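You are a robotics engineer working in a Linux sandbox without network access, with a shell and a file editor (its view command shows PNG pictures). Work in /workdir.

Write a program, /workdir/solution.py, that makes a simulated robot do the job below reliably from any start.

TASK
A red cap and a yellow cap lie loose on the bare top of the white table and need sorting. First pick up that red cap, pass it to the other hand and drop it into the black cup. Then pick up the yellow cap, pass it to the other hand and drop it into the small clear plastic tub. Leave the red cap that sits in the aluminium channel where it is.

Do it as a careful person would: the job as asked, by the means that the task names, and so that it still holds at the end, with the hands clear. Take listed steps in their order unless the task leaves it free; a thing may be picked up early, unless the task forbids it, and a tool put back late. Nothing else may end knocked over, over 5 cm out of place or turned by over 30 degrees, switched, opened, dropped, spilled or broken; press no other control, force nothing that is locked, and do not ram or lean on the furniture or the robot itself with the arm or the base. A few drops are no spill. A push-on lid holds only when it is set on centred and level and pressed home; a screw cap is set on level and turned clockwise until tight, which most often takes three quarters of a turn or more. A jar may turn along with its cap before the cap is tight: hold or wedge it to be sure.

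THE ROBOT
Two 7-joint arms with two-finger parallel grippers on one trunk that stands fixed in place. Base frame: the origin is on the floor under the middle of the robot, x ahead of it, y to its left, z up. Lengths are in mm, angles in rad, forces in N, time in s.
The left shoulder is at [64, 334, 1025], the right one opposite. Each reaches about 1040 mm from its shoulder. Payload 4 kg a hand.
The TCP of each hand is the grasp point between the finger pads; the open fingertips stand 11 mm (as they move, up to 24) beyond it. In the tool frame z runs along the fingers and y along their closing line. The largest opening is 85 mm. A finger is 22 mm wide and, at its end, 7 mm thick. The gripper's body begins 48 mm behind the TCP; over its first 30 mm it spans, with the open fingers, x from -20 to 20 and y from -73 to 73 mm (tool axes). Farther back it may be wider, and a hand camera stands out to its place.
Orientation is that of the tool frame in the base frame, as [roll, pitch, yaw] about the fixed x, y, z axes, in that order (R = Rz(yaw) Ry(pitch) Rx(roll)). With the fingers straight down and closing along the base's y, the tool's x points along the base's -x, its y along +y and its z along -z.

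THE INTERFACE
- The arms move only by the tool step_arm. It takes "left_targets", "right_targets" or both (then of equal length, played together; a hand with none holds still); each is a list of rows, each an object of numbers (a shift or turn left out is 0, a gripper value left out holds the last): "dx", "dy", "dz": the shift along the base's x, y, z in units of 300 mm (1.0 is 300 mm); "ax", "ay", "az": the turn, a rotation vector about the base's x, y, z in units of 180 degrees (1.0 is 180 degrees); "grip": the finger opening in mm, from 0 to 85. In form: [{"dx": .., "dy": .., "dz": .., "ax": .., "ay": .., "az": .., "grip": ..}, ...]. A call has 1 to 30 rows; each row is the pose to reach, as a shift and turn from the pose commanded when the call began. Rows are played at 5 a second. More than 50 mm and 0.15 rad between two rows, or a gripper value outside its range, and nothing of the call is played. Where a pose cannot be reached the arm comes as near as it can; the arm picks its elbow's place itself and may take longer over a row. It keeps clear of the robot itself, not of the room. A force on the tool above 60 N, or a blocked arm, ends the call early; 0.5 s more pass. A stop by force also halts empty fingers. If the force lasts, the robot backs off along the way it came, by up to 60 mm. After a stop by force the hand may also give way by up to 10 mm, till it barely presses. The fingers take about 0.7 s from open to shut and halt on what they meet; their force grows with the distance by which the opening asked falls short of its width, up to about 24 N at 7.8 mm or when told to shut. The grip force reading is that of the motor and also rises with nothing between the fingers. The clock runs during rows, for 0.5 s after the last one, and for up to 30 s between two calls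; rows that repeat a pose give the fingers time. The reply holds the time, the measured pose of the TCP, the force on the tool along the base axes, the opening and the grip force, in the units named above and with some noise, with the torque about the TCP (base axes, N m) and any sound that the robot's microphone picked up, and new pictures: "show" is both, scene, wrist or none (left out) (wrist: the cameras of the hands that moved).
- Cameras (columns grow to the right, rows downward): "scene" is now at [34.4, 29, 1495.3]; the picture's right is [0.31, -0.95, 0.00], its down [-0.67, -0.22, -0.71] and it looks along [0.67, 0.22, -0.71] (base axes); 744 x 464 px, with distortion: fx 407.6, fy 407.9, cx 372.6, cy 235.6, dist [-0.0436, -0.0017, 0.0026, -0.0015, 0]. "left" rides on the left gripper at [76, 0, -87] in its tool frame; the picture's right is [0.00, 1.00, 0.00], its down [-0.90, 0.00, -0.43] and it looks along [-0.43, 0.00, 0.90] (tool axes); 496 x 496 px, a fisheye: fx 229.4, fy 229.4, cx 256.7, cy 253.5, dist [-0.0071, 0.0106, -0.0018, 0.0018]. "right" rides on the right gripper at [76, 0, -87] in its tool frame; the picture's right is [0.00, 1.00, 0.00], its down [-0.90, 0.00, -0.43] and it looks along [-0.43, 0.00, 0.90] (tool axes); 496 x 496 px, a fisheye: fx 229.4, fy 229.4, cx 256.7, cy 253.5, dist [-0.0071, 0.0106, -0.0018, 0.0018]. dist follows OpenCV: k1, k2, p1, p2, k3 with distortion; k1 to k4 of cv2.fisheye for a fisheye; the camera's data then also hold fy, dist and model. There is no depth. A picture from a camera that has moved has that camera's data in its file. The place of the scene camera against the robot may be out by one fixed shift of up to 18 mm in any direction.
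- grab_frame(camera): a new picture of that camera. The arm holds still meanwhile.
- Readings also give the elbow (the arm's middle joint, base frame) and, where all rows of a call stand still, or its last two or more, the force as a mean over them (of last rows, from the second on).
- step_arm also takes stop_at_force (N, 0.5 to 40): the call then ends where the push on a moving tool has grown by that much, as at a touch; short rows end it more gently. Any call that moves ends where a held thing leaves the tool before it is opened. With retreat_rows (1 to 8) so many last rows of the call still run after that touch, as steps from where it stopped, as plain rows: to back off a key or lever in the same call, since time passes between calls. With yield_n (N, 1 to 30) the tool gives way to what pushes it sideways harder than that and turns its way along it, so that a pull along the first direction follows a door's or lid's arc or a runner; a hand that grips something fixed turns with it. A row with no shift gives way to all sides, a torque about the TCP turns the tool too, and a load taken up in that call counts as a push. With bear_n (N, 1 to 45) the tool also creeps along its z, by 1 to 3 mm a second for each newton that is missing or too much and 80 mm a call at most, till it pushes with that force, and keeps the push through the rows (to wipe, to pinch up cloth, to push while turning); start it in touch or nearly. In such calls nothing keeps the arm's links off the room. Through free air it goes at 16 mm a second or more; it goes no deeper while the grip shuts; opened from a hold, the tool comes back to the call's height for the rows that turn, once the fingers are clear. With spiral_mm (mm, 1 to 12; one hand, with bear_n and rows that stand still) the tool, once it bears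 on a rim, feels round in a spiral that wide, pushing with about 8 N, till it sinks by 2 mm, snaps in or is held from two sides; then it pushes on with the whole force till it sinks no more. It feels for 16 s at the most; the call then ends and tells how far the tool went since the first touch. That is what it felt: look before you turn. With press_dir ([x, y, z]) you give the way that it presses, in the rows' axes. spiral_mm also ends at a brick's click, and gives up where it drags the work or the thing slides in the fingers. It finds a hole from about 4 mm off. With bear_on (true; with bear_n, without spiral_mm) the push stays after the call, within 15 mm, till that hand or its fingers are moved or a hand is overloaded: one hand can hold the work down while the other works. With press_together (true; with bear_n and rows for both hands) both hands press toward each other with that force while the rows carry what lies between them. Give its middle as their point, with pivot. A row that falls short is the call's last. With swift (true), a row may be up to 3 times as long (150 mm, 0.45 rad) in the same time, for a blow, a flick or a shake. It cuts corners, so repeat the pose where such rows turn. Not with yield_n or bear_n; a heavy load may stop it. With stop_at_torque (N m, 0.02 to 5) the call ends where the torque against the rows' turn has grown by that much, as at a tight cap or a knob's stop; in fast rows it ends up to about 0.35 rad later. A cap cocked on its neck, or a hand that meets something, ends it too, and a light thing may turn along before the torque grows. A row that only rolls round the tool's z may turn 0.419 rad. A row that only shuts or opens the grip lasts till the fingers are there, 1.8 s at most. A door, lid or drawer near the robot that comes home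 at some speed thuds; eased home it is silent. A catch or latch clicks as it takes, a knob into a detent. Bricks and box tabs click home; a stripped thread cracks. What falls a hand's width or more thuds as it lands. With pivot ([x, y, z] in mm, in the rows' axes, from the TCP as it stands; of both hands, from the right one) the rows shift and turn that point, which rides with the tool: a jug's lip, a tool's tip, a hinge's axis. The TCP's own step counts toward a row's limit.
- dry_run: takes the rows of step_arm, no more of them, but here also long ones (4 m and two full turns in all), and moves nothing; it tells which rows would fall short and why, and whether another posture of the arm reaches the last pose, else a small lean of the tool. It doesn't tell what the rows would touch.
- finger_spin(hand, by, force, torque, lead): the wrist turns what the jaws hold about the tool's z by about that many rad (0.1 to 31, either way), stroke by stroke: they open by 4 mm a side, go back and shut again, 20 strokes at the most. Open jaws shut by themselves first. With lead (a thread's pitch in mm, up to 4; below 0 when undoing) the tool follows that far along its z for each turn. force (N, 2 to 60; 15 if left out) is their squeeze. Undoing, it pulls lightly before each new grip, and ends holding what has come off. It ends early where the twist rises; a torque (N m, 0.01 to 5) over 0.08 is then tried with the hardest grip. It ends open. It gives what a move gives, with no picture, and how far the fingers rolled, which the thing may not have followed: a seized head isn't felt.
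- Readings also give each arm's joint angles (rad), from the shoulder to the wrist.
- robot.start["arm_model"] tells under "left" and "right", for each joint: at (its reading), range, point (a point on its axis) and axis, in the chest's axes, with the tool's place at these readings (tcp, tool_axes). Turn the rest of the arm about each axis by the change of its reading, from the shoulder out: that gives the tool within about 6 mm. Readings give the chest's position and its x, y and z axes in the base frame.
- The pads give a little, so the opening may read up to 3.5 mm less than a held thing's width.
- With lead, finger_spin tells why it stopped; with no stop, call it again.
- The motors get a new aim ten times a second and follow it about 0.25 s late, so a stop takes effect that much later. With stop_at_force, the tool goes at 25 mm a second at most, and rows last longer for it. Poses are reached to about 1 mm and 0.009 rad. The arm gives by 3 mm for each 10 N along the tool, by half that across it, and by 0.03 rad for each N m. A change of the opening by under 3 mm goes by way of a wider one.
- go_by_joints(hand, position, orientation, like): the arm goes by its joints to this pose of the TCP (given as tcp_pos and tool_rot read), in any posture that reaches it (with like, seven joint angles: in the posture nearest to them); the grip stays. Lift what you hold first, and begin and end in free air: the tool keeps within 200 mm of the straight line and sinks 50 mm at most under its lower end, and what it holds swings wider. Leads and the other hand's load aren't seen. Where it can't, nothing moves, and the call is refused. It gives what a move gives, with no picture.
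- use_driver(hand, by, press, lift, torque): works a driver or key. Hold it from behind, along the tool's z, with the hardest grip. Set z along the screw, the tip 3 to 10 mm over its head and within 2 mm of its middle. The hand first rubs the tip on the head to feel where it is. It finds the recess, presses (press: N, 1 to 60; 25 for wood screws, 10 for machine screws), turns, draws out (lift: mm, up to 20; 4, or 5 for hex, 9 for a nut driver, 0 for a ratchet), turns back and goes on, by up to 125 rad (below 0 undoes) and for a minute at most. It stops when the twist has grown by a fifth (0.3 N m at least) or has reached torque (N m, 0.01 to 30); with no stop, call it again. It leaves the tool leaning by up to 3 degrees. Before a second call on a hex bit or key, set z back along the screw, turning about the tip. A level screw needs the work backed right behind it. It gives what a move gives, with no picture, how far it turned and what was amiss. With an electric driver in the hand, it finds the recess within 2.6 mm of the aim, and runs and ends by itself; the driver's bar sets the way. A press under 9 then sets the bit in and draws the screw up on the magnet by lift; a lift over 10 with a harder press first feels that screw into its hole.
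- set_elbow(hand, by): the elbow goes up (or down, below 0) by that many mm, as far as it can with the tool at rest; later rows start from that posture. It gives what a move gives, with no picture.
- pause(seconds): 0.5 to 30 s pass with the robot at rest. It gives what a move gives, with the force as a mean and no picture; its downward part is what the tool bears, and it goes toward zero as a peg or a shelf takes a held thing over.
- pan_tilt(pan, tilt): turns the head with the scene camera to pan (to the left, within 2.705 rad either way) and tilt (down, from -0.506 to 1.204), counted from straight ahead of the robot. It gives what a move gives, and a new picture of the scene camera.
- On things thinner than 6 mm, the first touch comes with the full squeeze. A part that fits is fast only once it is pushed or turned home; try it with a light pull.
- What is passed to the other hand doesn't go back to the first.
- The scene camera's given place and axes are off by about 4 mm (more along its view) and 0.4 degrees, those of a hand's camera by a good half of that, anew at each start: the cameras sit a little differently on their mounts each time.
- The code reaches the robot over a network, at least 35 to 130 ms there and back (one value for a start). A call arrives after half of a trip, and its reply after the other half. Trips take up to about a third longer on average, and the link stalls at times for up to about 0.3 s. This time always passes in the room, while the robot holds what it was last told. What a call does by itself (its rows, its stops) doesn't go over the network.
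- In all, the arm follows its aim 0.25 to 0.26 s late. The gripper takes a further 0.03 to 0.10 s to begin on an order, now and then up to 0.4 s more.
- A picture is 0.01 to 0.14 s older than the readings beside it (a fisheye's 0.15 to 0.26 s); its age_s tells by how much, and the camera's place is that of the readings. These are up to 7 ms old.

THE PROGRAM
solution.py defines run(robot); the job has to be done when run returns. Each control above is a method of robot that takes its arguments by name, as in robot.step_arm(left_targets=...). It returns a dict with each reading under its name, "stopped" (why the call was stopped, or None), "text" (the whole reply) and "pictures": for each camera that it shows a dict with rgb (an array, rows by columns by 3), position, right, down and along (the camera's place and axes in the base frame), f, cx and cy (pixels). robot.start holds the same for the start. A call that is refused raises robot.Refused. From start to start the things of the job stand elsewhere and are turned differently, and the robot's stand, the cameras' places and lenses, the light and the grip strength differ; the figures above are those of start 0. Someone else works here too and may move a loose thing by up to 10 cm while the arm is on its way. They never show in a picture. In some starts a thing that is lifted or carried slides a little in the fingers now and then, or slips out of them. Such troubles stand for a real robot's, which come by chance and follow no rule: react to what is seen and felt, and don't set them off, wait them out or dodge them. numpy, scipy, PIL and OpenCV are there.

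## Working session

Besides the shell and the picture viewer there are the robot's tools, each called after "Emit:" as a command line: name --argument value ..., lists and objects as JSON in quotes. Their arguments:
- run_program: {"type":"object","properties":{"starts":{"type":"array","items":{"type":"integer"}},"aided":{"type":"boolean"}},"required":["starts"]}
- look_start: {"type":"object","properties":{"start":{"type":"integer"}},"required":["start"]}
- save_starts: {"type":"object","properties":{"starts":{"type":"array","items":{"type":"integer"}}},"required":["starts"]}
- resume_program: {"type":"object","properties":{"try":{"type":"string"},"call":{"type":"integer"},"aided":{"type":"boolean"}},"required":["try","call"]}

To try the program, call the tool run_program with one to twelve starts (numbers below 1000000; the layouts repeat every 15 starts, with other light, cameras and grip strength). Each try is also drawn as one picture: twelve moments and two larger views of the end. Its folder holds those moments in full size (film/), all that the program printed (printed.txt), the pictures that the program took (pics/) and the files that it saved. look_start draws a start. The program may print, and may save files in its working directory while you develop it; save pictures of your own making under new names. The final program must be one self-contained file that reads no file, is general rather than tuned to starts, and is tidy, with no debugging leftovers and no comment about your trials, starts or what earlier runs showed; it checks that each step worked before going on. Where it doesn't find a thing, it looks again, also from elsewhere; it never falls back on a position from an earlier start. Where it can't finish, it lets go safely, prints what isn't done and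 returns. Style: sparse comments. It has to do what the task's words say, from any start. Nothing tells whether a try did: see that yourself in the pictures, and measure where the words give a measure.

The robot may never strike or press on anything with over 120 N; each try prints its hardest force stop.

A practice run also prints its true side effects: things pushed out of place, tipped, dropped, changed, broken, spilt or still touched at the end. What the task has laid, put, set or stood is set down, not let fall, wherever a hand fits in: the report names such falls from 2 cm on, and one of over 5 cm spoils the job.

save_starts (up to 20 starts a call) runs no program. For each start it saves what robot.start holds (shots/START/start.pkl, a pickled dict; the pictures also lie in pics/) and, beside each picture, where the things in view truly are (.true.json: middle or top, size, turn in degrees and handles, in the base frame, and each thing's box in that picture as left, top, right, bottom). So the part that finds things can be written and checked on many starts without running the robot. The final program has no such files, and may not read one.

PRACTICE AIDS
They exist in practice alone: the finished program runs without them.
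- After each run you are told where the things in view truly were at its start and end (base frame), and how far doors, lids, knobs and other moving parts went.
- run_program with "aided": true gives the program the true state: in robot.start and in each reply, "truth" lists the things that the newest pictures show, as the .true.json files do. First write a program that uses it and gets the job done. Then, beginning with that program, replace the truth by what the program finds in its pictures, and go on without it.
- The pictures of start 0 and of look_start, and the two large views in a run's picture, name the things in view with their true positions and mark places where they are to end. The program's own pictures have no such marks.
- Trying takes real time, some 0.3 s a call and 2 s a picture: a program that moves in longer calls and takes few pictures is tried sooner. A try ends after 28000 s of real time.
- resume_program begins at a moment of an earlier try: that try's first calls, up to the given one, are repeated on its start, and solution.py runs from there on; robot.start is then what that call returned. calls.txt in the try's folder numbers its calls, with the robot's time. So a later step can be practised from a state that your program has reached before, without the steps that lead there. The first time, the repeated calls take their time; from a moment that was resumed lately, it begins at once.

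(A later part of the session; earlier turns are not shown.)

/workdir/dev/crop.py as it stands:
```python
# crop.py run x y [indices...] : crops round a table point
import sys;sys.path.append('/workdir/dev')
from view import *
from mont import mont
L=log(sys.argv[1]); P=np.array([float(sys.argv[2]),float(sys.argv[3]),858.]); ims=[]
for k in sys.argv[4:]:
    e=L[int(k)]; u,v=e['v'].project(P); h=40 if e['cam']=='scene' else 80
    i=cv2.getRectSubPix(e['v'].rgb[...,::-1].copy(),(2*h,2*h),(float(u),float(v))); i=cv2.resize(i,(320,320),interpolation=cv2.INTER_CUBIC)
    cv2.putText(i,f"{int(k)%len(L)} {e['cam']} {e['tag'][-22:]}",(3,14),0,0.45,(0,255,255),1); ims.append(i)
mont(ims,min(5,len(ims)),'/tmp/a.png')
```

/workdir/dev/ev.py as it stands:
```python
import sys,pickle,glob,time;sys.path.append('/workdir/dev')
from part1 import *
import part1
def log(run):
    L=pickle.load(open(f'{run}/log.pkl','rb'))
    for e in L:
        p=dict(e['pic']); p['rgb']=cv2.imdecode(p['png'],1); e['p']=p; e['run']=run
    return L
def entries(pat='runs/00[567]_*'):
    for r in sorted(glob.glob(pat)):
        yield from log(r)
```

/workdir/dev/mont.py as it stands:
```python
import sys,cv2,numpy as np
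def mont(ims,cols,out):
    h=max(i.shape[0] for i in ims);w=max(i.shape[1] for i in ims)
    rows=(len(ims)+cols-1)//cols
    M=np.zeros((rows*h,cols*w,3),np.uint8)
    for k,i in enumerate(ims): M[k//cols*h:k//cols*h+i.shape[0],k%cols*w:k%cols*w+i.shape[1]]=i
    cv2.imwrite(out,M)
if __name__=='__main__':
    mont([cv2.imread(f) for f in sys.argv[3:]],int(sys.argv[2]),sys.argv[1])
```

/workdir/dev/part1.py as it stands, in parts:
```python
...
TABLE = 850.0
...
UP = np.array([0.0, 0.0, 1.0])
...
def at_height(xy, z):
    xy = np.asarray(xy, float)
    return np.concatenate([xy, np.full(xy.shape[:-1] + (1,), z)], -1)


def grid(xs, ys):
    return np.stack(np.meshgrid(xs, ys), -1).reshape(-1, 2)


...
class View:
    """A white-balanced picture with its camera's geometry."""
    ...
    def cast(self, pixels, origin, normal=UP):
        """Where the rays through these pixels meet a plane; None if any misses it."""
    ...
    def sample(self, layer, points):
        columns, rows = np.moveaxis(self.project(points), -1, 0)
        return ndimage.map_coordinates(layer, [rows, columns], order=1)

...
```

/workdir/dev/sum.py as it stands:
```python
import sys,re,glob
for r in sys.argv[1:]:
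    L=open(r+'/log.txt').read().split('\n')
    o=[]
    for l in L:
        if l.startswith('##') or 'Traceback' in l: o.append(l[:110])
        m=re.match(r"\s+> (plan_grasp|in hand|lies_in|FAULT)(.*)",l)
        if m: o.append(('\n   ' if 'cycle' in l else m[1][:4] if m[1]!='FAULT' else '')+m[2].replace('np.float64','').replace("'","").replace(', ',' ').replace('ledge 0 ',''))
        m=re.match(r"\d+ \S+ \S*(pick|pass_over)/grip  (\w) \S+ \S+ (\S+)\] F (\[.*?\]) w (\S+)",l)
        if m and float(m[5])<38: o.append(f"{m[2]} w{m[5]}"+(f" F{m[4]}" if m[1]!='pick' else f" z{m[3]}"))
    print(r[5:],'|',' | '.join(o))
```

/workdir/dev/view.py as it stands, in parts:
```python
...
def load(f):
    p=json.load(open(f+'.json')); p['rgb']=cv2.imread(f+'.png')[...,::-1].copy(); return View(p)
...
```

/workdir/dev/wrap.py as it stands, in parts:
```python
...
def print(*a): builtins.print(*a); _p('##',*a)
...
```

Emit:
run_program --starts '[10,12,13]'

```text
start 10: the program crashed; ended at 548 s after 276 calls; force stops 0; side effects: red cap went back to the first hand; picture: runs/015_start10/film.png
truly, at the start (base frame, mm): red plastic cap middle [742.0, 135.0, 855.0], turned 168.0 degrees; sorting cup middle [763.0, -306.0, 882.0], turned -46.0 degrees; yellow plastic cap middle [591.0, 265.0, 855.0], turned -46.0 degrees; spare parts box middle [553.0, -234.0, 880.0], turned 110.0 degrees
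truly, at the end (base frame, mm): red plastic cap middle [772.0, 113.0, 855.0], turned 55.0 degrees; sorting cup middle [763.0, -306.0, 882.0], turned -46.0 degrees; yellow plastic cap middle [705.0, 229.0, 855.0], turned -73.0 degrees; spare parts box middle [553.0, -234.0, 880.0], turned 110.0 degrees; red plastic cap middle [766.0, 418.0, 857.0], turned -89.0 degrees; aluminium channel middle [766.0, 432.0, 856.0], turned -91.0 degrees
truly, parts that move: pen release button slides from 0 (shut) to 2 (open) mm: -0 at the start, -0 to -0 on the way, -0 at the end; top left table drawer slides from 0 (shut) to 380 (open) mm: 0 at the start, 0 to 0 on the way, 0 at the end
cycle 6 a hand fell short of its goal
cycle 6 a hand fell short of its goal
cycle 6 a hand fell short of its goal
cycle 6 a hand fell short of its goal
Traceback (most recent call last):
  File "solution.py", line 887, in run
    try: _run(_Proxy(robot))
         ~~~~^^^^^^^^^^^^^^^
  File "solution.py", line 943, in _run
    S.recover()
    ~~~~~~~~~^^
  File "solution.py", line 772, in recover
    arms.park(*SIDE)
    ~~~~~~~~~^^^^^^^
  File "solution.py", line 531, in park
    self.travel({hand: Pose(PARK[hand], pointing_down(0)) for hand in away}, opening=85)
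    ~~~~~~~~~~~^^^^^^^^^^^^^^^^^^^^^^^^^^^^^^^^^^^^^^^^^^^^^^^^^^^^^^^^^^^^^^^^^^^^^^^^^
  File "solution.py", line 509, in travel
    self.move({hand: waypoint(leg / legs) for hand, (waypoint, _) in routes.items()},
    ~~~~~~~~~^^^^^^^^^^^^^^^^^^^^^^^^^^^^^^^^^^^^^^^^^^^^^^^^^^^^^^^^^^^^^^^^^^^^^^^^
  File "solution.py", line 479, in move
    raise Setback(stopped or "a hand fell short of its goal")
<run_path>.Setback: a hand fell short of its goal

start 12: the program crashed; ended at 501 s after 250 calls; force stops 0; side effects: yellow cap went back to the first hand; picture: runs/015_start12/film.png
truly, at the start (base frame, mm): red plastic cap middle [581.0, 121.0, 855.0], turned 158.0 degrees; sorting cup middle [817.0, -278.0, 882.0], turned 137.0 degrees; yellow plastic cap middle [606.0, 238.0, 855.0], turned 163.0 degrees; spare parts box middle [582.0, -6.0, 880.0], turned -40.0 degrees
truly, at the end (base frame, mm): red plastic cap middle [680.0, 233.0, 855.0], turned -4.0 degrees; sorting cup middle [817.0, -278.0, 882.0], turned 137.0 degrees; yellow plastic cap middle [800.0, 48.0, 855.0], turned 98.0 degrees; spare parts box middle [582.0, -6.0, 880.0], turned -40.0 degrees; sensor cable middle [670.0, -643.0, 838.0]
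truly, parts that move: pen release button slides from 0 (shut) to 2 (open) mm: -0 at the start, -0 to -0 on the way, -0 at the end; top left table drawer slides from 0 (shut) to 380 (open) mm: 0 at the start, 0 to 0 on the way, 0 at the end; vacuum regulator knob turns from -60 (shut) to 60 (open) degrees: -0 at the start, -0 to -0 on the way, -0 at the end; top right table drawer slides from 0 (shut) to 380 (open) mm: 0 at the start, 0 to 0 on the way, 0 at the end; pump switch turns from -10 (shut) to 10 (open) degrees: -10 at the start, -10 to -10 on the way, -10 at the end
cycle 0 the cap slipped out of the fingers
cycle 5 a hand fell short of its goal
cycle 5 a hand fell short of its goal
cycle 5 a hand fell short of its goal
cycle 5 a hand fell short of its goal
Traceback (most recent call last):
  File "solution.py", line 887, in run
    try: _run(_Proxy(robot))
         ~~~~^^^^^^^^^^^^^^^
  File "solution.py", line 943, in _run
    S.recover()
    ~~~~~~~~~^^
  File "solution.py", line 772, in recover
    arms.park(*SIDE)
    ~~~~~~~~~^^^^^^^
  File "solution.py", line 531, in park
    self.travel({hand: Pose(PARK[hand], pointing_down(0)) for hand in away}, opening=85)
    ~~~~~~~~~~~^^^^^^^^^^^^^^^^^^^^^^^^^^^^^^^^^^^^^^^^^^^^^^^^^^^^^^^^^^^^^^^^^^^^^^^^^
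  File "solution.py", line 509, in travel
    self.move({hand: waypoint(leg / legs) for hand, (waypoint, _) in routes.items()},
    ~~~~~~~~~^^^^^^^^^^^^^^^^^^^^^^^^^^^^^^^^^^^^^^^^^^^^^^^^^^^^^^^^^^^^^^^^^^^^^^^^
  File "solution.py", line 479, in move
    raise Setback(stopped or "a hand fell short of its goal")
<run_path>.Setback: a hand fell short of its goal

start 13: the program ran to its end; ended at 607 s after 308 calls; force stops 0; side effects: hose was pushed out of place; picture: runs/015_start13/film.png
truly, at the start (base frame, mm): red plastic cap middle [530.0, 325.0, 855.0], turned 112.0 degrees; sorting cup middle [737.0, -253.0, 882.0], turned -135.0 degrees; yellow plastic cap middle [496.0, 5.0, 858.0], turned -142.0 degrees; spare parts box middle [585.0, -137.0, 880.0], turned -4.0 degrees
truly, at the end (base frame, mm): red plastic cap middle [802.0, 135.0, 855.0], turned -135.0 degrees; sorting cup middle [737.0, -253.0, 882.0], turned -135.0 degrees; yellow plastic cap middle [811.0, 48.0, 855.0], turned 37.0 degrees; spare parts box middle [585.0, -137.0, 880.0], turned -4.0 degrees
truly, parts that move: top left table drawer slides from 0 (shut) to 380 (open) mm: 0 at the start, 0 to 0 on the way, 0 at the end; pen release button slides from 0 (shut) to 2 (open) mm: -0 at the start, -0 to -0 on the way, -0 at the end; vacuum regulator knob turns from -60 (shut) to 60 (open) degrees: -0 at the start, -0 to -0 on the way, -0 at the end; top right table drawer slides from 0 (shut) to 380 (open) mm: 0 at the start, 0 to 0 on the way, 0 at the end
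cycle 3 laid down
```

```bash
cd /workdir; for s in 10 12; do n=$(grep -n "## cycle . a hand fell" runs/015_start$s/log.txt | head -1 | cut -d: -f1); sed -n "$((n-22)),$((n+8))p" runs/015_start$s/log.txt | sed 's/_run\///; s/approach\/surroundings\/inspect\/view_from_above/../' | cut -c1-190; echo; done
```

```text
241 488.0 pick/approach/travel/move  r [622.0, 287.0, 955.6] F [-1, 1, -1] w 47.9 [1.2, 1.0, 0.8, 0.9, 2.7, -0.7, 1.1] el [192, 10, 1231] 
242 489.3 pick/approach/travel/raise_elbow set r [623.1, 286.2, 956.1] F [0, 0, 0] w 47.9 [1.2, 1.0, 0.6, 0.9, 2.9, -0.7, 0.9] el [212, -11, 1246] 
243 491.5 pick/approach/travel/move  r [615.0, 285.7, 954.5] F [0, 0, 0] w 47.9 [1.3, 1.1, 0.9, 0.9, 2.7, -0.7, 1.9] el [171, 18, 1230] 
244 493.0 pick/approach/travel/raise_elbow set r [615.2, 285.6, 954.9] F [1, 0, 0] w 47.9 [1.2, 1.0, 0.6, 0.9, 3.0, -0.7, 1.7] el [194, 4, 1244] 
245 495.6 pick/approach/travel/move  r [607.2, 286.5, 952.5] F [0, 1, -1] w 47.9 [1.3, 1.1, 0.9, 0.9, 2.7, -0.7, 2.6] el [157, 29, 1219] 
246 497.0 pick/approach/travel/raise_elbow set r [607.2, 286.5, 952.8] F [0, 0, 0] w 47.9 [1.3, 1.0, 0.7, 0.9, 3.0, -0.7, 2.5] el [170, 14, 1243] 
247 pic 32 right pick/approach/follow
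   > spot ('red', ([689.2, 312.2], 108, np.float64(-0.35)))
248 501.4 pick/approach/move  r [663.8, 303.4, 892.5] F [0, 0, 0] w 47.9 [1.2, 1.2, 0.9, 0.7, 2.7, -0.8, 2.6] el [223, 37, 1155] 
249 pic 33 right pick/approach/follow
   > spot ('red', ([689.1, 311.7], 106, np.float64(-0.4)))
250 505.9 pick/move  r [684.7, 310.7, 872.9] F [1, 0, 2] w 48.2 [1.1, 1.3, 0.9, 0.5, 2.7, -0.8, 2.6] el [248, 34, 1122] stopped in row 19 (right hand): the force on the tool changed by as mu
251 507.0 pick/move  r [682.4, 309.5, 873.0] F [0, 0, 2] w 48.0 [1.1, 1.3, 0.9, 0.5, 2.7, -0.8, 2.6] el [244, 34, 1126] 
252 508.8 pick/grip  r [682.9, 310.2, 874.5] F [0, 1, 2] w 30.1 [1.1, 1.3, 0.9, 0.5, 2.7, -0.8, 2.6] el [244, 34, 1126] 
253 511.5 pick/move  r [609.3, 285.8, 952.6] F [0, 0, 0] w 30.1 [1.3, 1.1, 0.9, 0.9, 2.7, -0.7, 2.6] el [154, 31, 1222] 
254 513.5 pass_over/travel/move  l [509.4, 362.3, 1108.4] F [0, 0, 0] w 54.1 [0.1, 0.3, 0.7, 1.5, -0.7, 1.6, 1.1] el [197, 325, 1423] 
254 513.5 pass_over/travel/move  r [642.8, 208.9, 971.8] F [1, 0, 0] w 30.1 [0.8, 0.7, 0.0, 1.5, 2.6, 0.1, 2.9] el [265, -129, 1337] 
255 515.3 pass_over/travel/move  l [595.7, 251.5, 1056.0] F [0, 0, 0] w 54.1 [-0.1, 0.5, 0.5, 1.7, -1.3, 1.5, 1.8] el [277, 351, 1383] 
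255 515.3 pass_over/travel/move  r [679.3, 132.9, 987.5] F [0, 0, -1] w 30.1 [-0.1, 1.1, -1.1, 1.6, 3.1, 0.3, 3.1] el [433, -384, 1211] 
256 516.2 pass_over/travel/raise_elbow set r [679.3, 133.2, 987.4] F [0, 0, -1] w 30.1 [-0.1, 1.1, -1.1, 1.6, 3.1, 0.3, 3.1] el [437, -384, 1213] 
257 517.0 pass_over/travel/move  l [610.2, 232.6, 1048.1] F [0, 1, 0] w 54.1 [-0.1, 0.6, 0.4, 1.7, -1.4, 1.5, 1.9] el [298, 351, 1370] 
257 517.0 pass_over/travel/move  r [682.1, 127.7, 989.8] F [0, 1, 0] w 30.1 [-0.1, 1.1, -1.1, 1.6, 3.1, 0.3, 3.1] el [436, -396, 1201] 
## cycle 6 a hand fell short of its goal
258 519.0 recover/park/travel/move  l [513.7, 352.7, 1104.4] F [0, 0, 0] w 85.1 [0.1, 0.3, 0.7, 1.5, -0.8, 1.5, 1.1] el [196, 329, 1422] 
259 521.4 recover/park/travel/move  l [419.6, 469.5, 1159.8] F [0, 0, -1] w 85.1 [0.3, 0.2, 0.9, 1.3, -0.2, 1.7, 0.5] el [150, 311, 1437] 
261 pic 34 scene require/survey/views
   > spot ('red', ([838.1, 192.4], 56, np.float64(-2.9), 'EDGE'))
   > spot ('yellow', ([716.5, 241.8], 103, np.float64(-0.95)))
   > spot ('cup', None)
   > spot ('tub', ([556.0, -230.0], 112, 0.71))
262 525.2 pass_over/travel/move  l [463.2, 413.0, 1133.3] F [0, -1, 0] w 54.2 [0.2, 0.2, 0.8, 1.4, -0.4, 1.6, 0.8] el [158, 320, 1434] 

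202 415.7 pick/approach/travel/move  r [621.4, 278.2, 959.0] F [0, 1, 0] w 42.3 [1.2, 1.0, 0.8, 0.8, 2.6, -0.8, 1.2] el [205, 2, 1237] 
203 417.4 pick/approach/travel/raise_elbow set r [621.9, 277.8, 959.0] F [0, 0, 0] w 42.3 [1.1, 1.0, 0.4, 0.8, 3.1, -0.8, 1.0] el [237, -27, 1259] 
204 419.6 pick/approach/travel/move  r [614.0, 279.6, 957.3] F [0, 0, 0] w 42.3 [1.2, 1.0, 0.7, 0.9, 2.7, -0.8, 1.9] el [195, 4, 1243] 
205 420.7 pick/approach/travel/raise_elbow set r [614.1, 280.1, 956.9] F [1, 0, 0] w 42.3 [1.2, 1.0, 0.6, 0.8, 2.8, -0.8, 1.9] el [201, -3, 1249] 
206 423.3 pick/approach/travel/move  r [606.9, 280.9, 954.2] F [0, 0, 0] w 42.3 [1.2, 1.0, 0.8, 0.9, 2.8, -0.8, 2.7] el [185, 10, 1243] 
207 424.5 pick/approach/travel/raise_elbow set r [607.3, 281.1, 954.4] F [0, 0, -1] w 42.3 [1.2, 1.0, 0.6, 0.9, 2.9, -0.8, 2.6] el [196, -2, 1249] 
208 pic 34 right pick/approach/follow
   > spot ('yellow', ([676.8, 308.5], 22, np.float64(-0.26)))
209 428.9 pick/approach/move  r [655.1, 299.4, 893.7] F [0, 0, 0] w 42.3 [1.1, 1.2, 0.7, 0.7, 2.7, -0.8, 2.7] el [234, 21, 1175] 
210 pic 35 right pick/approach/follow
   > spot ('yellow', ([677.8, 309.1], 22, np.float64(-0.33)))
211 433.3 pick/move  r [672.0, 307.2, 873.9] F [1, 0, 2] w 42.8 [1.1, 1.3, 0.7, 0.5, 2.7, -0.8, 2.7] el [258, 22, 1143] stopped in row 17 (right hand): the force on the tool changed by as mu
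212 434.5 pick/move  r [670.8, 306.3, 874.0] F [0, 0, 1] w 42.3 [1.1, 1.3, 0.7, 0.5, 2.7, -0.8, 2.7] el [256, 20, 1148] 
213 436.4 pick/grip  r [670.7, 306.2, 875.3] F [0, 0, 2] w 24.1 [1.1, 1.3, 0.7, 0.5, 2.7, -0.8, 2.7] el [254, 23, 1148] 
214 439.0 pick/move  r [608.6, 280.5, 954.2] F [0, 0, 0] w 24.1 [1.2, 1.0, 0.8, 0.9, 2.8, -0.8, 2.7] el [183, 12, 1241] 
215 441.9 pass_over/travel/move  l [518.3, 362.1, 1109.6] F [1, 0, 0] w 53.9 [-0.0, 0.3, 0.6, 1.4, -0.7, 1.6, 1.0] el [204, 338, 1422] 
215 441.9 pass_over/travel/move  r [652.8, 205.8, 971.1] F [0, -1, 0] w 24.1 [0.7, 0.8, -0.1, 1.4, 2.6, -0.0, 3.1] el [287, -151, 1331] 
216 443.8 pass_over/travel/move  l [617.8, 252.7, 1055.5] F [1, -1, 0] w 53.9 [-0.1, 0.6, 0.3, 1.6, -1.2, 1.5, 1.7] el [293, 371, 1372] 
216 443.8 pass_over/travel/move  r [696.7, 131.0, 990.6] F [-1, 0, 1] w 24.1 [-0.1, 1.1, -1.1, 1.5, 3.0, 0.2, 3.1] el [435, -388, 1212] 
217 444.6 pass_over/travel/raise_elbow set r [697.3, 130.9, 990.7] F [1, 0, 0] w 24.1 [-0.1, 1.1, -1.1, 1.5, 3.0, 0.2, 3.1] el [436, -381, 1214] 
218 446.1 pass_over/travel/move  l [631.9, 237.5, 1049.1] F [0, 0, -1] w 53.9 [-0.2, 0.6, 0.3, 1.6, -1.3, 1.4, 1.8] el [307, 373, 1366] 
218 446.1 pass_over/travel/move  r [697.5, 129.9, 990.7] F [1, 1, 0] w 24.1 [-0.1, 1.1, -1.1, 1.5, 3.1, 0.2, 3.1] el [434, -390, 1213] 
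## cycle 5 a hand fell short of its goal
219 448.1 recover/park/travel/move  l [525.9, 353.6, 1104.5] F [0, -1, 0] w 85.3 [-0.0, 0.3, 0.6, 1.4, -0.7, 1.6, 1.1] el [205, 340, 1420] 
220 450.5 recover/park/travel/move  l [421.0, 469.6, 1159.1] F [0, 0, 0] w 85.3 [0.2, 0.2, 0.7, 1.3, -0.1, 1.7, 0.5] el [145, 323, 1438] 
222 pic 36 scene require/survey/views
   > spot ('red', ([695.5, 233.0], 176, np.float64(-0.83)))
   > spot ('yellow', ([878.3, 181.6], 26, np.float64(-3.11)))
   > spot ('cup', None)
   > spot ('tub', ([594.0, -8.0], 144, 0.82))
223 454.2 pass_over/travel/move  l [463.5, 423.8, 1136.9] F [0, 0, -1] w 54.3 [0.1, 0.2, 0.6, 1.4, -0.4, 1.6, 0.7] el [163, 325, 1433] 
```

```bash
cd /workdir; python3 dev/sum.py runs/015_* | sed 's/ room \[\([0-9]* [0-9]*\) [0-9 ]*\]/ r\1/g' | cut -c1-260
```

```text
015_start10 | 
    cycle 0 right red [750. 145.] tub 279 | plan (438 32 30 48 skew 0 r99 99) | r w30.1 z875.7 | in h [([-0.4 -2.5] 4 (-0.65))] | l w23.7 F[3, 0, 0] |  put [749. 144.] | 
    cycle 1 right yellow [595. 277.] tub 378 | plan (404 16 30 48 skew 0 r99 99) | r w29.9 z875.8 | in h [([-0.5 -3.4] 2 (-0.58))] | l w24.1 F[1, 0, 1] |  put [701. 272.] | 
    cycle 2 right red [754. 161.] tub 289 | plan (55 28 24 42 skew 0 r93 93) | r w24.0 z876.5 | in h [([-0.4 -2.5] 88 (-0.58))] | l w30.1 F[1, -1, 0] |  put [778. 154.] | 
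    cycle 3 right yellow [718. 289.] tub 350 | plan (33 36 24 42 skew 0 r72 78) | r w24.1 z876.1 | in h [([0.9 -0.6] 88 (-0.59))] | l w29.8 F[-1, -1, 0] |  put [790. 238.] | 
    cycle 4 right red [793. 167.] tub 329 | plan (36 32 24 42 skew 0 r53 56) | r w24.0 z876.0 | in h [([1.3 -1.4] 78 (-0.78))] | l w31.8 F[1, 2, 0] |  put [691. 305.] | 
    cycle 5 right yellow [801. 254.] tub 365 | plan (32 44 24 42 skew 0 r74 66) | r w23.9 z874.9 | in h [([-1.2 -2.6] 83 (-0.44))] | l w32.2 F[1, 2, -1] |  put [714. 238.] | 
    cycle 6 right red [698. 324.] tub 381 | plan (378 44 30 48 skew 0 r28 23) | r w30.1 z874.5 | ## cycle 6 a hand fell short of its goal | ## cycle 6 a hand fell short of its goal | ## cycle 6 a hand fell short of its goal | ## cycle 6 a hand fell short of it
015_start12 | 
    cycle 0 right red [595. 120.] tub 60 | plan (428 0 30 48 skew 0 r56 49) | r w30.1 z873.7 | ## cycle 0 the cap slipped out of the fingers | plan (426 0 30 48 skew 0 r56 49) | r w30.0 z873.9 | in h [([-0.5 2.4] 178 (-0.78))] | l w24.3 F[-3, 1, 0] |  put [756
    cycle 1 right yellow [622. 238.] tub 161 | plan (433 20 30 48 skew 0 r99 99) | r w30.0 z876.2 | in h [([0.6 3.1] 3 (-0.44))] | l w24.0 F[-3, -1, 0] |  put [ 754. -133.] | 
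    cycle 2 right red [777. 147.] tub 190 | plan (373 28 30 48 skew 0 r99 99) | r w30.1 z876.3 | in h [([1.0 4.0] 4 (-0.65))] | l w24.0 F[0, 1, -1] |  put [789. 197.] | 
    cycle 3 left yellow [ 779. -126.] tub 140 | plan (356 28 24 42 skew 0 r99 89) | l w24.1 z876.4 | in h [([1.7 -3.4] 91 (-0.46))] | r w29.8 F[0, 0, 0] |  put [673. 294.] | 
    cycle 4 right red [831. 195.] tub 264 | plan (367 48 30 53 skew 18 r99 95) | r w32.3 z874.0 | in h [([2.6 6.1] 166 (-1.01))] | l w24.3 F[-2, 0, 0] |  put [678. 233.] | 
    cycle 5 right yellow [693. 306.] tub 258 | plan (22 40 24 42 skew 0 r35 29) | r w24.1 z875.3 | ## cycle 5 a hand fell short of its goal | ## cycle 5 a hand fell short of its goal | ## cycle 5 a hand fell short of its goal | ## cycle 5 a hand fell short of 
015_start13 | 
    cycle 0 right red [532. 348.] tub 422 | plan (382 24 30 48 ledge 180 skew 0 r99 99) | r w29.7 z876.2 | in h [([-1.1 -3.0] 5 (-0.83))] | l w24.2 F[3, 1, 0] |  put [751. 157.] | 
    cycle 1 right yellow [499.  20.] tub 92 | plan (39 0 24 42 ledge 180 skew 0 r79 67) | r w23.9 z877.7 | in h [([-0.5 -5.3] 90 (-0.6))] | l w29.8 F[1, -1, 1] |  put [812.  45.] | 
    cycle 2 right red [771. 172.] tub 263 | plan (383 28 30 48 skew 0 r51 48) | r w30.0 z876.1 | in h [([0.3 -2.5] 6 (-1.07))] | l w23.9 F[2, 1, 0] |  put [714. 223.] | 
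    cycle 3 right yellow [826.  73.] tub 168 | plan (404 28 30 48 skew 0 r99 99) | r w9.2 z877.4 | ## cycle 3 laid down | plan (3 0 24 42 skew 0 r38 33) | r w23.8 z874.4 | in h [([-1.6 -3.8] 92 (-0.38))] | l w30.1 F[-1, 1, 1] |  put [ 765. -149.] | 
    cycle 4 right red [718. 247.] tub 335 | plan (54 28 24 42 skew 0 r99 99) | r w23.7 z876.6 | in h [([-1.1 -3.6] 87 (-0.78))] | l w30.1 F[2, -1, 0] |  put [771. 249.] | 
    cycle 5 left yellow [ 787. -132.] tub 120 | plan (314 28 30 48 skew 0 r48 46) | l w29.7 z876.0 | in h [([-0.4 -2.0] 175 (-1.1))] | r w24.2 F[1, 0, 0] |  put [683. 260.] | 
    cycle 6 right red [787. 274.] tub 351 | plan (45 40 24 42 skew 0 r47 40) | r w24.1 z875.5 | in h [([0.5 -1.6] 87 (-0.78))] | l w30.1 F[0, 1, 0] |  put [800. 136.] | 
    cycle 7 right yellow [688. 283.] tub 368 | plan (47 28 24 42 skew 0 r99 99) | r w24.1 z876.5 | in h [([-1.1 -2.7] 92 (-0.66))] | l w29.9 F[2, 1, 0] |  put [811.  37.]
```

View /workdir/runs/015_start13/film.png

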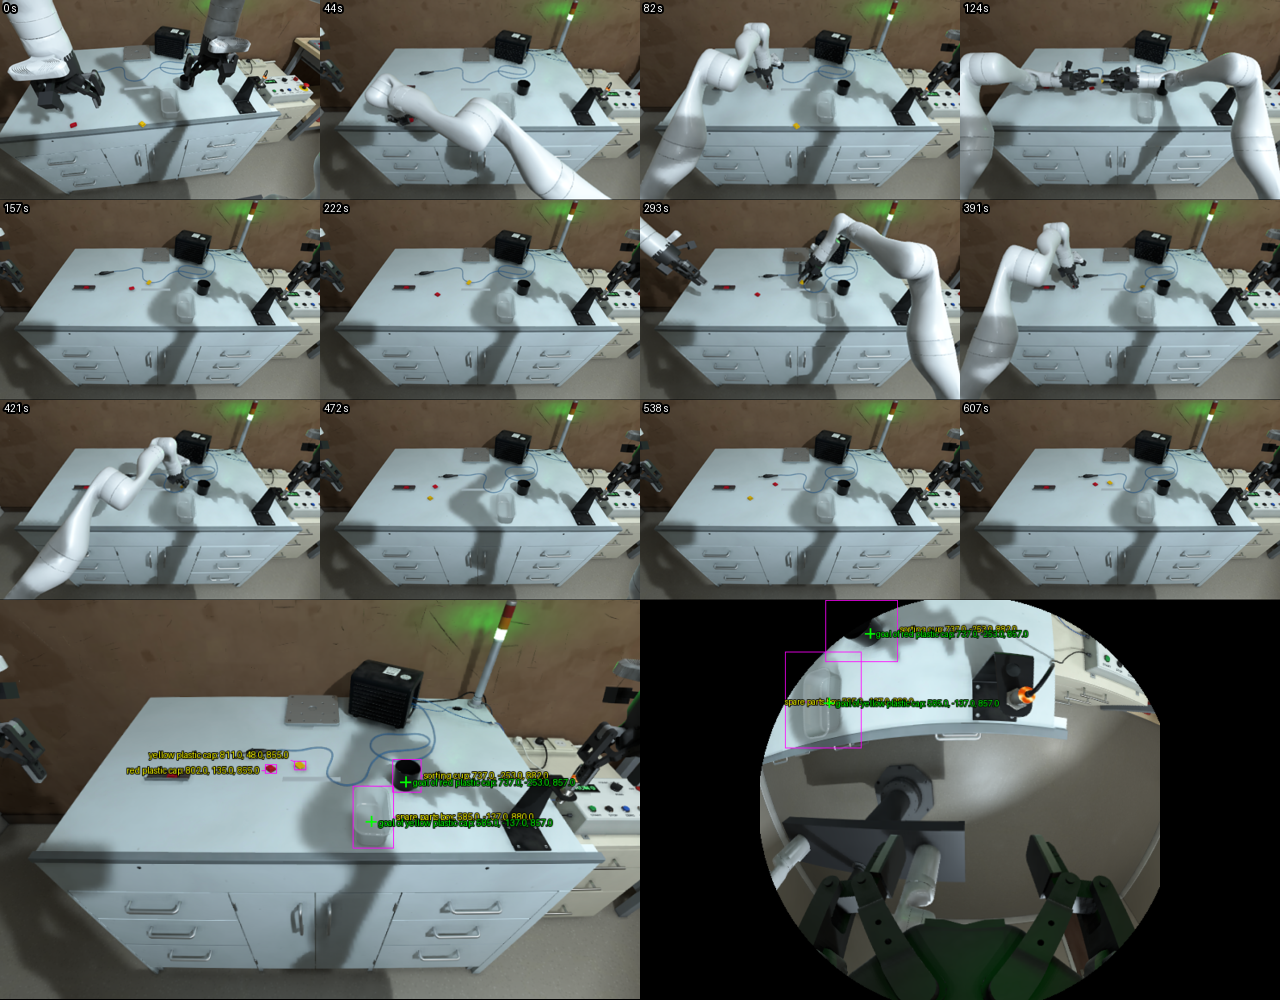

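```bash
cd /workdir; n=$(grep -n "FAULT cycle 3" runs/015_start13/log.txt | cut -d: -f1); sed -n "$n,$((n+20))p" runs/015_start13/log.txt | sed 's/_run\///; s/approach\/surroundings\/inspect\/view_from_above/../' | cut -c1-150; echo; for s in "10 6" "12 5"; do set -- $s; n=$(grep -n "FAULT cycle $2" runs/015_start$1/log.txt | cut -d: -f1); sed -n "$n,$((n+12))p" runs/015_start$1/log.txt | sed 's/_run\///; s/approach\/surroundings\/inspect\/view_from_above/../' | cut -c1-150; echo; done; python3 - <<'E'
import pickle
s=pickle.load(open('shots/0/start.pkl','rb'))
for j in s['arm_model']['right']['joints'] if 'joints' in s['arm_model']['right'] else [s['arm_model']['right']]: print(j)
E
```

```text
   > FAULT cycle 3 right yellow [826.  73.] tub 168
109 229.4 pick/../travel/move  r [777.1, 47.8, 978.1] F [0, 0, -1] w 84.8 [0.4, 1.0, -0.2, 0.5, 0.1, 1.2, -0.0] el [388, -178, 1238] 
110 pic 17 right pick/..
   > spot ('yellow', ([807.7, 52.4], 134, np.float64(-0.69)))
   > plan_grasp (404, 28, 30, 48, 'ledge', 0, 'skew', 0, 'room', [99, 99, 99, 99, 99, 99])
111 231.3 pick/approach/travel/move  r [774.2, 18.7, 953.9] F [-1, 0, 0] w 48.1 [0.3, 1.0, -0.3, 0.7, 0.1, 1.0, 0.3] el [396, -234, 1260] 
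112 pic 18 right pick/approach/follow
   > spot ('yellow', ([807.9, 53.2], 135, np.float64(-0.48)))
113 235.2 pick/approach/move  r [795.6, 42.1, 892.0] F [1, 0, -1] w 48.1 [0.3, 1.1, -0.3, 0.6, 0.1, 1.0, 0.3] el [420, -213, 1208] 
114 pic 19 right pick/approach/follow
   > spot ('yellow', ([807.1, 52.0], 132, np.float64(-0.36)))
115 236.2 pick/approach/settle/move  r [796.2, 42.3, 894.1] F [0, 0, 0] w 48.1 [0.3, 1.1, -0.3, 0.6, 0.1, 1.0, 0.3] el [420, -212, 1204] 
116 239.7 pick/move  r [804.2, 50.2, 874.1] F [0, 0, 1] w 48.1 [0.3, 1.2, -0.3, 0.5, 0.1, 1.0, 0.3] el [427, -204, 1180] stopped in row 14 (right hand
117 240.8 pick/move  r [804.2, 50.1, 876.1] F [0, 0, 0] w 48.1 [0.3, 1.2, -0.3, 0.5, 0.1, 1.0, 0.3] el [428, -203, 1184] 
118 243.0 pick/grip  r [804.2, 49.8, 877.4] F [1, -1, 3] w 9.2 [0.3, 1.2, -0.3, 0.5, 0.1, 1.0, 0.3] el [427, -202, 1186] 
119 245.3 pick/move  r [772.3, 19.8, 956.1] F [0, 1, -1] w 9.2 [0.3, 1.0, -0.3, 0.7, 0.1, 1.0, 0.3] el [398, -236, 1259] 
120 247.3 lay_down/travel/move  r [736.4, -79.9, 952.7] F [0, 0, 0] w 9.2 [0.3, 1.0, -0.1, 0.6, 0.1, 1.4, -0.0] el [398, -224, 1257] 
121 250.4 lay_down/move  r [737.2, -82.1, 899.9] F [0, 1, 0] w 9.2 [0.3, 1.0, -0.1, 0.7, 0.1, 1.3, -0.0] el [402, -224, 1249] 
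122 253.7 lay_down/move  r [737.6, -83.2, 879.6] F [1, 0, 2] w 9.2 [0.3, 1.0, -0.1, 0.7, 0.1, 1.2, -0.0] el [402, -225, 1246] stopped in row 14 (right
123 255.4 lay_down/grip  r [737.7, -82.7, 878.8] F [0, -1, 0] w 45.0 [0.3, 1.0, -0.1, 0.7, 0.1, 1.2, -0.0] el [402, -225, 1243] 
## cycle 3 laid down

   > FAULT cycle 6 right red [698. 324.] tub 381
233 471.5 pick/../travel/move  r [541.4, -90.4, 1066.2] F [0, 0, 0] w 85.0 [1.0, 0.4, 0.9, 1.4, 2.6, -1.2, -2.8] el [168, -192, 1410] 
234 475.2 pick/../travel/move  r [662.4, 286.5, 966.5] F [0, 0, 0] w 85.0 [1.0, 1.1, 0.7, 0.6, 2.4, -1.0, -2.9] el [279, -25, 1215] 
235 pic 31 right pick/..
   > spot ('red', ([688.4, 312.2], 108, np.float64(-0.35)))
   > plan_grasp (378, 44, 30, 48, 'ledge', 0, 'skew', 0, 'room', [28, 23, 28, 33, 57, 99])
236 477.7 pick/approach/travel/move  r [655.1, 286.8, 964.0] F [1, -1, 0] w 47.9 [1.0, 1.1, 0.6, 0.7, 2.5, -0.9, -2.1] el [265, -25, 1230] 
237 479.9 pick/approach/travel/move  r [647.5, 286.3, 962.2] F [1, 0, 0] w 47.9 [1.0, 1.0, 0.6, 0.7, 2.7, -0.8, -1.3] el [252, -22, 1238] 
238 482.0 pick/approach/travel/move  r [638.2, 286.8, 960.5] F [0, 0, 0] w 47.9 [1.1, 1.0, 0.7, 0.8, 2.6, -0.8, -0.5] el [229, -9, 1237] 
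239 484.2 pick/approach/travel/move  r [631.9, 286.3, 959.4] F [-1, 0, 1] w 47.9 [1.2, 1.0, 0.8, 0.8, 2.6, -0.8, 0.3] el [207, -2, 1237] 
240 485.8 pick/approach/travel/raise_elbow set r [632.1, 286.0, 959.6] F [1, 0, 0] w 47.9 [1.1, 1.0, 0.4, 0.8, 3.0, -0.7, 0.1] el [236, -24, 1258] 
241 488.0 pick/approach/travel/move  r [622.0, 287.0, 955.6] F [-1, 1, -1] w 47.9 [1.2, 1.0, 0.8, 0.9, 2.7, -0.7, 1.1] el [192, 10, 1231] 
242 489.3 pick/approach/travel/raise_elbow set r [623.1, 286.2, 956.1] F [0, 0, 0] w 47.9 [1.2, 1.0, 0.6, 0.9, 2.9, -0.7, 0.9] el [212, -11, 1246] 

   > FAULT cycle 5 right yellow [693. 306.] tub 258
195 399.8 pick/../travel/move  r [539.7, -99.9, 1065.5] F [0, 1, 1] w 85.0 [0.9, 0.4, 0.8, 1.4, 2.7, -1.2, -2.8] el [172, -195, 1408] 
196 403.5 pick/../travel/move  r [656.6, 269.7, 971.4] F [0, -1, 1] w 85.0 [0.9, 1.1, 0.8, 0.5, 2.4, -1.1, -2.9] el [286, -28, 1217] 
197 pic 33 right pick/..
   > spot ('yellow', ([676.2, 309.3], 22, np.float64(-0.27)))
   > plan_grasp (22, 40, 24, 42, 'ledge', 0, 'skew', 0, 'room', [35, 29, 23, 25, 45, 99])
198 406.1 pick/approach/travel/move  r [649.3, 270.5, 969.4] F [1, -1, 0] w 42.3 [1.0, 1.1, 0.7, 0.6, 2.5, -1.0, -2.1] el [271, -30, 1231] 
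199 409.1 pick/approach/travel/move  r [643.5, 273.1, 965.2] F [-1, 0, 1] w 42.3 [1.0, 1.0, 0.6, 0.7, 2.6, -0.9, -1.3] el [263, -28, 1238] 
200 411.4 pick/approach/travel/move  r [635.4, 275.1, 963.9] F [0, 0, 0] w 42.3 [1.1, 1.0, 0.6, 0.7, 2.7, -0.9, -0.5] el [244, -20, 1244] 
201 413.6 pick/approach/travel/move  r [628.1, 276.6, 961.4] F [-1, 0, 0] w 42.3 [1.1, 1.0, 0.7, 0.8, 2.6, -0.8, 0.3] el [223, -10, 1243] 
202 415.7 pick/approach/travel/move  r [621.4, 278.2, 959.0] F [0, 1, 0] w 42.3 [1.2, 1.0, 0.8, 0.8, 2.6, -0.8, 1.2] el [205, 2, 1237] 
203 417.4 pick/approach/travel/raise_elbow set r [621.9, 277.8, 959.0] F [0, 0, 0] w 42.3 [1.1, 1.0, 0.4, 0.8, 3.1, -0.8, 1.0] el [237, -27, 1259] 
204 419.6 pick/approach/travel/move  r [614.0, 279.6, 957.3] F [0, 0, 0] w 42.3 [1.2, 1.0, 0.7, 0.9, 2.7, -0.8, 1.9] el [195, 4, 1243] 

{'at': [0.61558, 0.18902, -0.05952, 1.19817, 0.01117, 1.75458, 2.46912], 'range': [[-3.05433, 3.05433], [-2.19911, 2.19911], [-3.05433, 3.05433], [0.03491, 2.53073], [-3.05433, 3.05433], [-2.04204, 2.04204], [-3.05433, 3.05433]], 'point': [[60.0, -330.0, -128.4], [63.1, -334.4, 0.0], [99.1, -316.8, 206.6], [127.3, -289.0, 413.3], [283.7, -156.4, 451.5], [365.1, -91.5, 470.9], [365.0, -91.3, 303.5]], 'axis': [[0.0, 0.0, 1.0], [-0.5774, 0.8164, 0.0], [-0.1534, -0.1085, -0.9822], [-0.6241, 0.7812, 0.0112], [-0.7694, -0.612, -0.183], [-0.6226, 0.7826, 0.0001], [-0.0001, -0.0002, 1.0]], 'slides': [False, False, False, False, False, False, False], 'tcp': [365.0, -91.3, 161.4], 'tool_axes': [[-1.0, 0.0005, -0.0001], [0.0005, 1.0, 0.0002], [0.0001, 0.0002, -1.0]]}
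```

```bash
cd /workdir; for s in "10 6" "12 5"; do set -- $s; n=$(grep -n "FAULT cycle $2" runs/015_start$1/log.txt | cut -d: -f1); head -$n runs/015_start$1/log.txt | grep " r \[" | tail -14 | sed 's/_run\///; s/approach\/surroundings\/inspect\/view_from_above/../; s/F \[.*\] w/w/' | cut -c1-150; echo; done; python3 dev/crop.py runs/015_start13 807 52 16 17 18 19 20
```

```text
205 416.4 pass_over/travel/raise_elbow set r [714.3, 100.8, 988.7] w 23.9 [-0.2, 1.2, -1.2, 1.5, 3.1, 0.1, 1.1] el [444, -430, 1172] 
206 418.6 pass_over/travel/move  r [712.5, 77.7, 997.6] w 23.9 [-0.3, 1.5, -1.4, 1.5, 3.1, 0.0, 2.2] el [449, -482, 1076] 
207 419.4 pass_over/travel/raise_elbow set r [712.4, 77.7, 997.2] w 23.9 [-0.3, 1.4, -1.4, 1.5, 3.1, 0.0, 2.2] el [451, -479, 1081] 
208 421.4 pass_over/travel/move  r [711.4, 58.4, 1004.7] w 23.9 [-0.4, 1.6, -1.5, 1.5, 3.1, -0.1, 3.0] el [445, -506, 1021] 
209 422.2 pass_over/travel/raise_elbow set r [711.4, 58.5, 1004.7] w 23.9 [-0.4, 1.6, -1.5, 1.5, 3.1, -0.1, 3.0] el [445, -506, 1021] 
214 429.6 pass_over/grip  r [711.2, 59.0, 1004.6] w 52.3 [-0.4, 1.6, -1.5, 1.5, 3.1, -0.1, 3.0] el [444, -502, 1021] 
216 432.9 park/travel/move  r [669.9, -16.4, 1027.8] w 85.0 [-0.6, 1.2, -1.3, 1.6, 2.5, -0.2, 2.4] el [381, -541, 1192] 
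217 436.2 park/travel/raise_elbow set r [669.9, -16.3, 1027.9] w 85.0 [-0.1, 0.8, -0.4, 1.7, 1.5, -0.8, 3.0] el [347, -380, 1331] 
218 438.5 park/travel/move  r [627.7, -93.3, 1048.5] w 85.0 [-0.2, 0.6, -0.2, 1.7, 1.8, -0.9, 1.8] el [273, -376, 1384] 
219 440.6 park/travel/move  r [586.2, -166.8, 1069.8] w 85.0 [-0.1, 0.4, -0.0, 1.7, 2.1, -1.1, 0.8] el [215, -358, 1416] 
220 442.8 park/travel/move  r [543.9, -243.9, 1093.7] w 85.0 [-0.1, 0.3, 0.2, 1.6, 2.4, -1.3, -0.2] el [176, -342, 1429] 
221 444.9 park/travel/move  r [504.0, -318.5, 1115.9] w 85.0 [-0.0, 0.2, 0.3, 1.5, 2.6, -1.4, -1.1] el [156, -337, 1433] 
222 447.1 park/travel/move  r [461.7, -394.7, 1138.3] w 85.0 [0.1, 0.2, 0.5, 1.4, 2.8, -1.6, -1.9] el [149, -332, 1436] 
223 449.8 park/travel/move  r [418.6, -469.9, 1159.6] w 85.0 [0.1, 0.2, 0.6, 1.3, 3.0, -1.7, -2.6] el [142, -327, 1439] 

164 337.0 pick/approach/travel/raise_elbow set r [715.3, 188.7, 951.4] w 52.7 [1.0, 1.0, 0.5, 0.9, 0.2, 0.6, -0.9] el [247, -23, 1246] 
166 341.9 pick/approach/move  r [783.3, 194.4, 891.4] w 52.7 [0.9, 1.2, 0.5, 0.6, 0.2, 0.7, -0.9] el [313, -25, 1165] 
168 346.3 pick/move  r [807.3, 197.5, 871.9] w 52.7 [0.8, 1.3, 0.4, 0.4, 0.2, 0.8, -0.8] el [339, -29, 1117] stopped in row 18 (right hand): the force
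169 347.5 pick/move  r [806.8, 197.1, 872.7] w 52.7 [0.8, 1.3, 0.4, 0.4, 0.2, 0.8, -0.8] el [339, -29, 1121] 
170 349.2 pick/grip  r [807.0, 197.5, 874.0] w 32.3 [0.8, 1.3, 0.4, 0.4, 0.2, 0.8, -0.8] el [339, -29, 1118] 
171 352.0 pick/move  r [716.9, 186.4, 953.1] w 32.3 [1.0, 1.0, 0.5, 0.9, 0.2, 0.6, -0.9] el [250, -22, 1245] 
172 354.6 pass_over/travel/move  r [726.4, 143.3, 969.7] w 32.3 [0.8, 0.8, 0.2, 1.4, 0.1, -0.1, -0.9] el [280, -123, 1320] 
173 356.3 pass_over/travel/move  r [734.7, 100.0, 988.2] w 32.3 [0.1, 0.9, -0.6, 1.6, 0.6, -0.4, -1.2] el [392, -313, 1279] 
174 357.7 pass_over/travel/raise_elbow set r [735.4, 98.9, 987.2] w 32.3 [0.2, 0.9, -0.4, 1.6, 0.7, -0.5, -1.4] el [379, -280, 1294] 
175 360.6 pass_over/travel/move  r [743.5, 55.3, 1005.6] w 32.3 [-0.1, 1.1, -0.6, 1.4, 1.4, -0.8, -2.0] el [436, -390, 1203] 
176 362.0 pass_over/travel/raise_elbow set r [743.1, 56.1, 1006.2] w 32.3 [0.0, 1.1, -0.3, 1.4, 1.2, -1.0, -2.1] el [427, -333, 1232] 
182 370.9 pass_over/grip  r [743.6, 55.6, 1006.6] w 52.1 [0.0, 1.1, -0.3, 1.4, 1.3, -1.0, -2.1] el [428, -331, 1234] 
184 375.0 park/travel/move  r [581.3, -208.0, 1083.1] w 85.0 [-0.1, 0.4, 0.1, 1.6, 2.3, -1.1, -2.8] el [206, -355, 1420] 
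185 378.4 park/travel/move  r [419.0, -468.7, 1159.5] w 85.0 [0.0, 0.2, 0.5, 1.3, 3.1, -1.7, -2.7] el [137, -334, 1437] 
```

View /tmp/a.png

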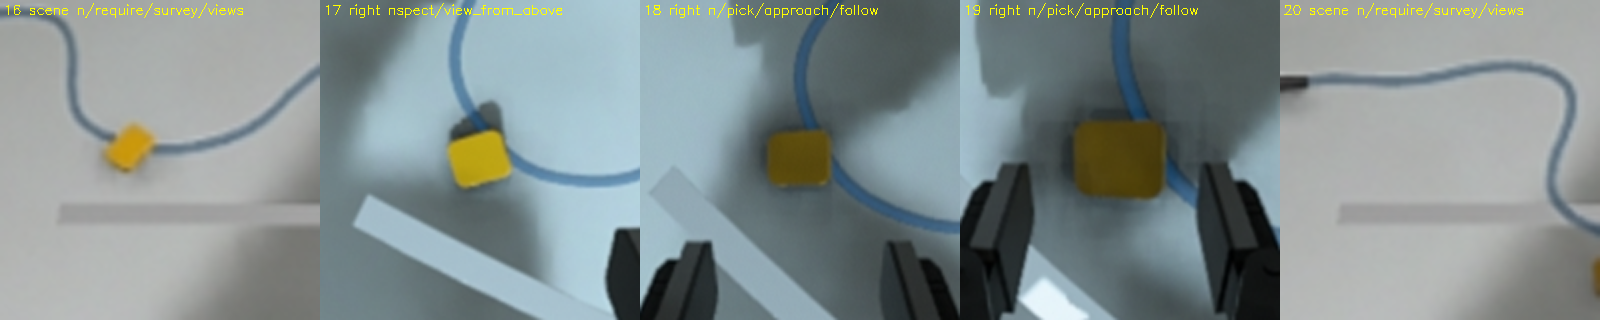

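```bash
cd /workdir; cat > dev/wrist.py <<'E'
import re,glob,sys
rows=[]
for f in sorted(glob.glob(sys.argv[1]+'/log.txt')):
    lean=None;cur=None
    for l in open(f):
        m=re.match(r"\s+> plan_grasp \((-?\d+), (-?\d+)",l)
        if m: cur=dict(run=f[5:-8],lean=int(m[2]),h=None,j={'l':[],'r':[]}); rows.append(cur)
        m=re.match(r"\d+ \S+ (\S+) \S* ?([lr]) \[.*?\] F \[.*?\] w \S+ (\[.*?\])",l)
        if m and cur:
            if cur['h'] is None: cur['h']=m[2]
            if 'pass_over' in m[1]: cur['j'][m[2]].append(eval(m[3]))
out={}
for r in rows:
    if r['h'] and r['j'][r['h']]:
        J=r['j'][r['h']]; o='l' if r['h']=='r' else 'r'
        out.setdefault((r['h'],r['lean']),[]).append((min(j[5] for j in J),max(abs(j[4]) for j in J),max(abs(j[6]) for j in J),min(j[5] for j in r['j'][o])))
for k in sorted(out):
    v=out[k]; print(k,len(v),'min j6',min(a[0] for a in v),'max|j5|',max(a[1] for a in v),'max|j7|',max(a[2] for a in v),'taker min j6',min(a[3] for a in v))
E
python3 dev/wrist.py 'runs/01[0-9]*'
```

```text
('l', -16) 1 min j6 1.6 max|j5| 0.7 max|j7| 0.3 taker min j6 1.3
('l', -12) 1 min j6 1.6 max|j5| 1.1 max|j7| 0.5 taker min j6 1.5
('l', 0) 5 min j6 1.1 max|j5| 1.3 max|j7| 0.9 taker min j6 1.1
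('l', 4) 2 min j6 1.2 max|j5| 1.1 max|j7| 0.6 taker min j6 1.0
('l', 8) 5 min j6 1.1 max|j5| 1.2 max|j7| 0.9 taker min j6 0.8
('l', 16) 2 min j6 1.1 max|j5| 1.3 max|j7| 1.1 taker min j6 0.7
('l', 28) 2 min j6 0.4 max|j5| 1.5 max|j7| 1.0 taker min j6 0.8
('l', 48) 1 min j6 0.7 max|j5| 1.3 max|j7| 1.6 taker min j6 0.7
('l', 52) 1 min j6 0.6 max|j5| 1.7 max|j7| 1.7 taker min j6 0.9
('r', 0) 5 min j6 0.8 max|j5| 1.5 max|j7| 0.8 taker min j6 1.5
('r', 8) 1 min j6 1.1 max|j5| 1.5 max|j7| 0.6 taker min j6 1.3
('r', 12) 1 min j6 0.9 max|j5| 0.7 max|j7| 0.6 taker min j6 1.4
('r', 16) 1 min j6 0.3 max|j5| 1.5 max|j7| 1.0 taker min j6 1.6
('r', 20) 1 min j6 0.4 max|j5| 1.5 max|j7| 1.0 taker min j6 1.5
('r', 24) 2 min j6 0.0 max|j5| 1.7 max|j7| 1.1 taker min j6 1.1
('r', 28) 5 min j6 0.1 max|j5| 1.7 max|j7| 1.2 taker min j6 1.4
('r', 32) 2 min j6 -0.6 max|j5| 3.1 max|j7| 3.1 taker min j6 1.1
('r', 36) 1 min j6 -1.0 max|j5| 1.3 max|j7| 2.0 taker min j6 1.6
('r', 40) 2 min j6 -0.0 max|j5| 3.1 max|j7| 3.1 taker min j6 1.1
('r', 44) 2 min j6 -0.2 max|j5| 3.1 max|j7| 3.1 taker min j6 1.3
('r', 48) 1 min j6 -1.0 max|j5| 1.4 max|j7| 2.1 taker min j6 1.0
```

```bash
cd /workdir; cat > /tmp/t.py <<'E'
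import sys;sys.path.append('/workdir/dev')
from ev import *
rows=[]
for r in sorted(glob.glob('runs/009*')+glob.glob('runs/01[0-5]*')):
    for k,e in enumerate(log(r)):
        if 'surroundings' not in e['tag'] and not ('inspect' in e['tag'] and e['cam']=='right'): continue
        v=View(e['p'])
        c=v.cast([[256,260]],TABLE*UP)[0]
        spots=at_height(c[:2]+grid(range(-80,81,2),range(-80,81,2)),TABLE+3)
        t=v.sample(v.tint,spots); g=v.sample(v.grey,spots)
        m=(t<-0.2)&(g>40)
        rows.append((r[5:],k,c[:2].round(),m.sum(),((t<-0.28)&(g>40)).sum(),t[g>40].min().round(2),spots[m][:,0].min().round() if m.any() else None))
print(len(rows))
import collections
seen=collections.Counter()
for x in rows:
    if x[3] and seen[x[0]]<2: print(*x); seen[x[0]]+=1
print(np.percentile([x[5] for x in rows if x[2][0]<700],(0,5,50)))
E
python3 /tmp/t.py
```

```text
228
009_start16 6 [ 874. -269.] 203 141 -0.43 910.0
009_start16 11 [ 832. -272.] 24 14 -0.31 910.0
009_start19 10 [ 837. -225.] 102 73 -0.43 911.0
012_start1 11 [ 853. -270.] 111 68 -0.42 909.0
012_start1 13 [ 833. -267.] 38 11 -0.37 909.0
014_start2 11 [799. -26.] 98 38 -0.37 825.0
014_start4 48 [821.  88.] 163 50 -0.37 867.0
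014_start9 14 [876. 226.] 136 31 -0.3 892.0
014_start9 32 [ 869. -191.] 456 311 -0.45 859.0
015_start10 21 [780. 159.] 37 0 -0.26 832.0
015_start12 17 [756. 133.] 86 0 -0.27 816.0
015_start12 22 [ 854. -304.] 269 202 -0.41 862.0
015_start13 17 [799.  60.] 156 22 -0.45 813.0
015_start13 33 [ 735. -233.] 62 49 -0.46 779.0
[-0.16 -0.1  -0.06]
```

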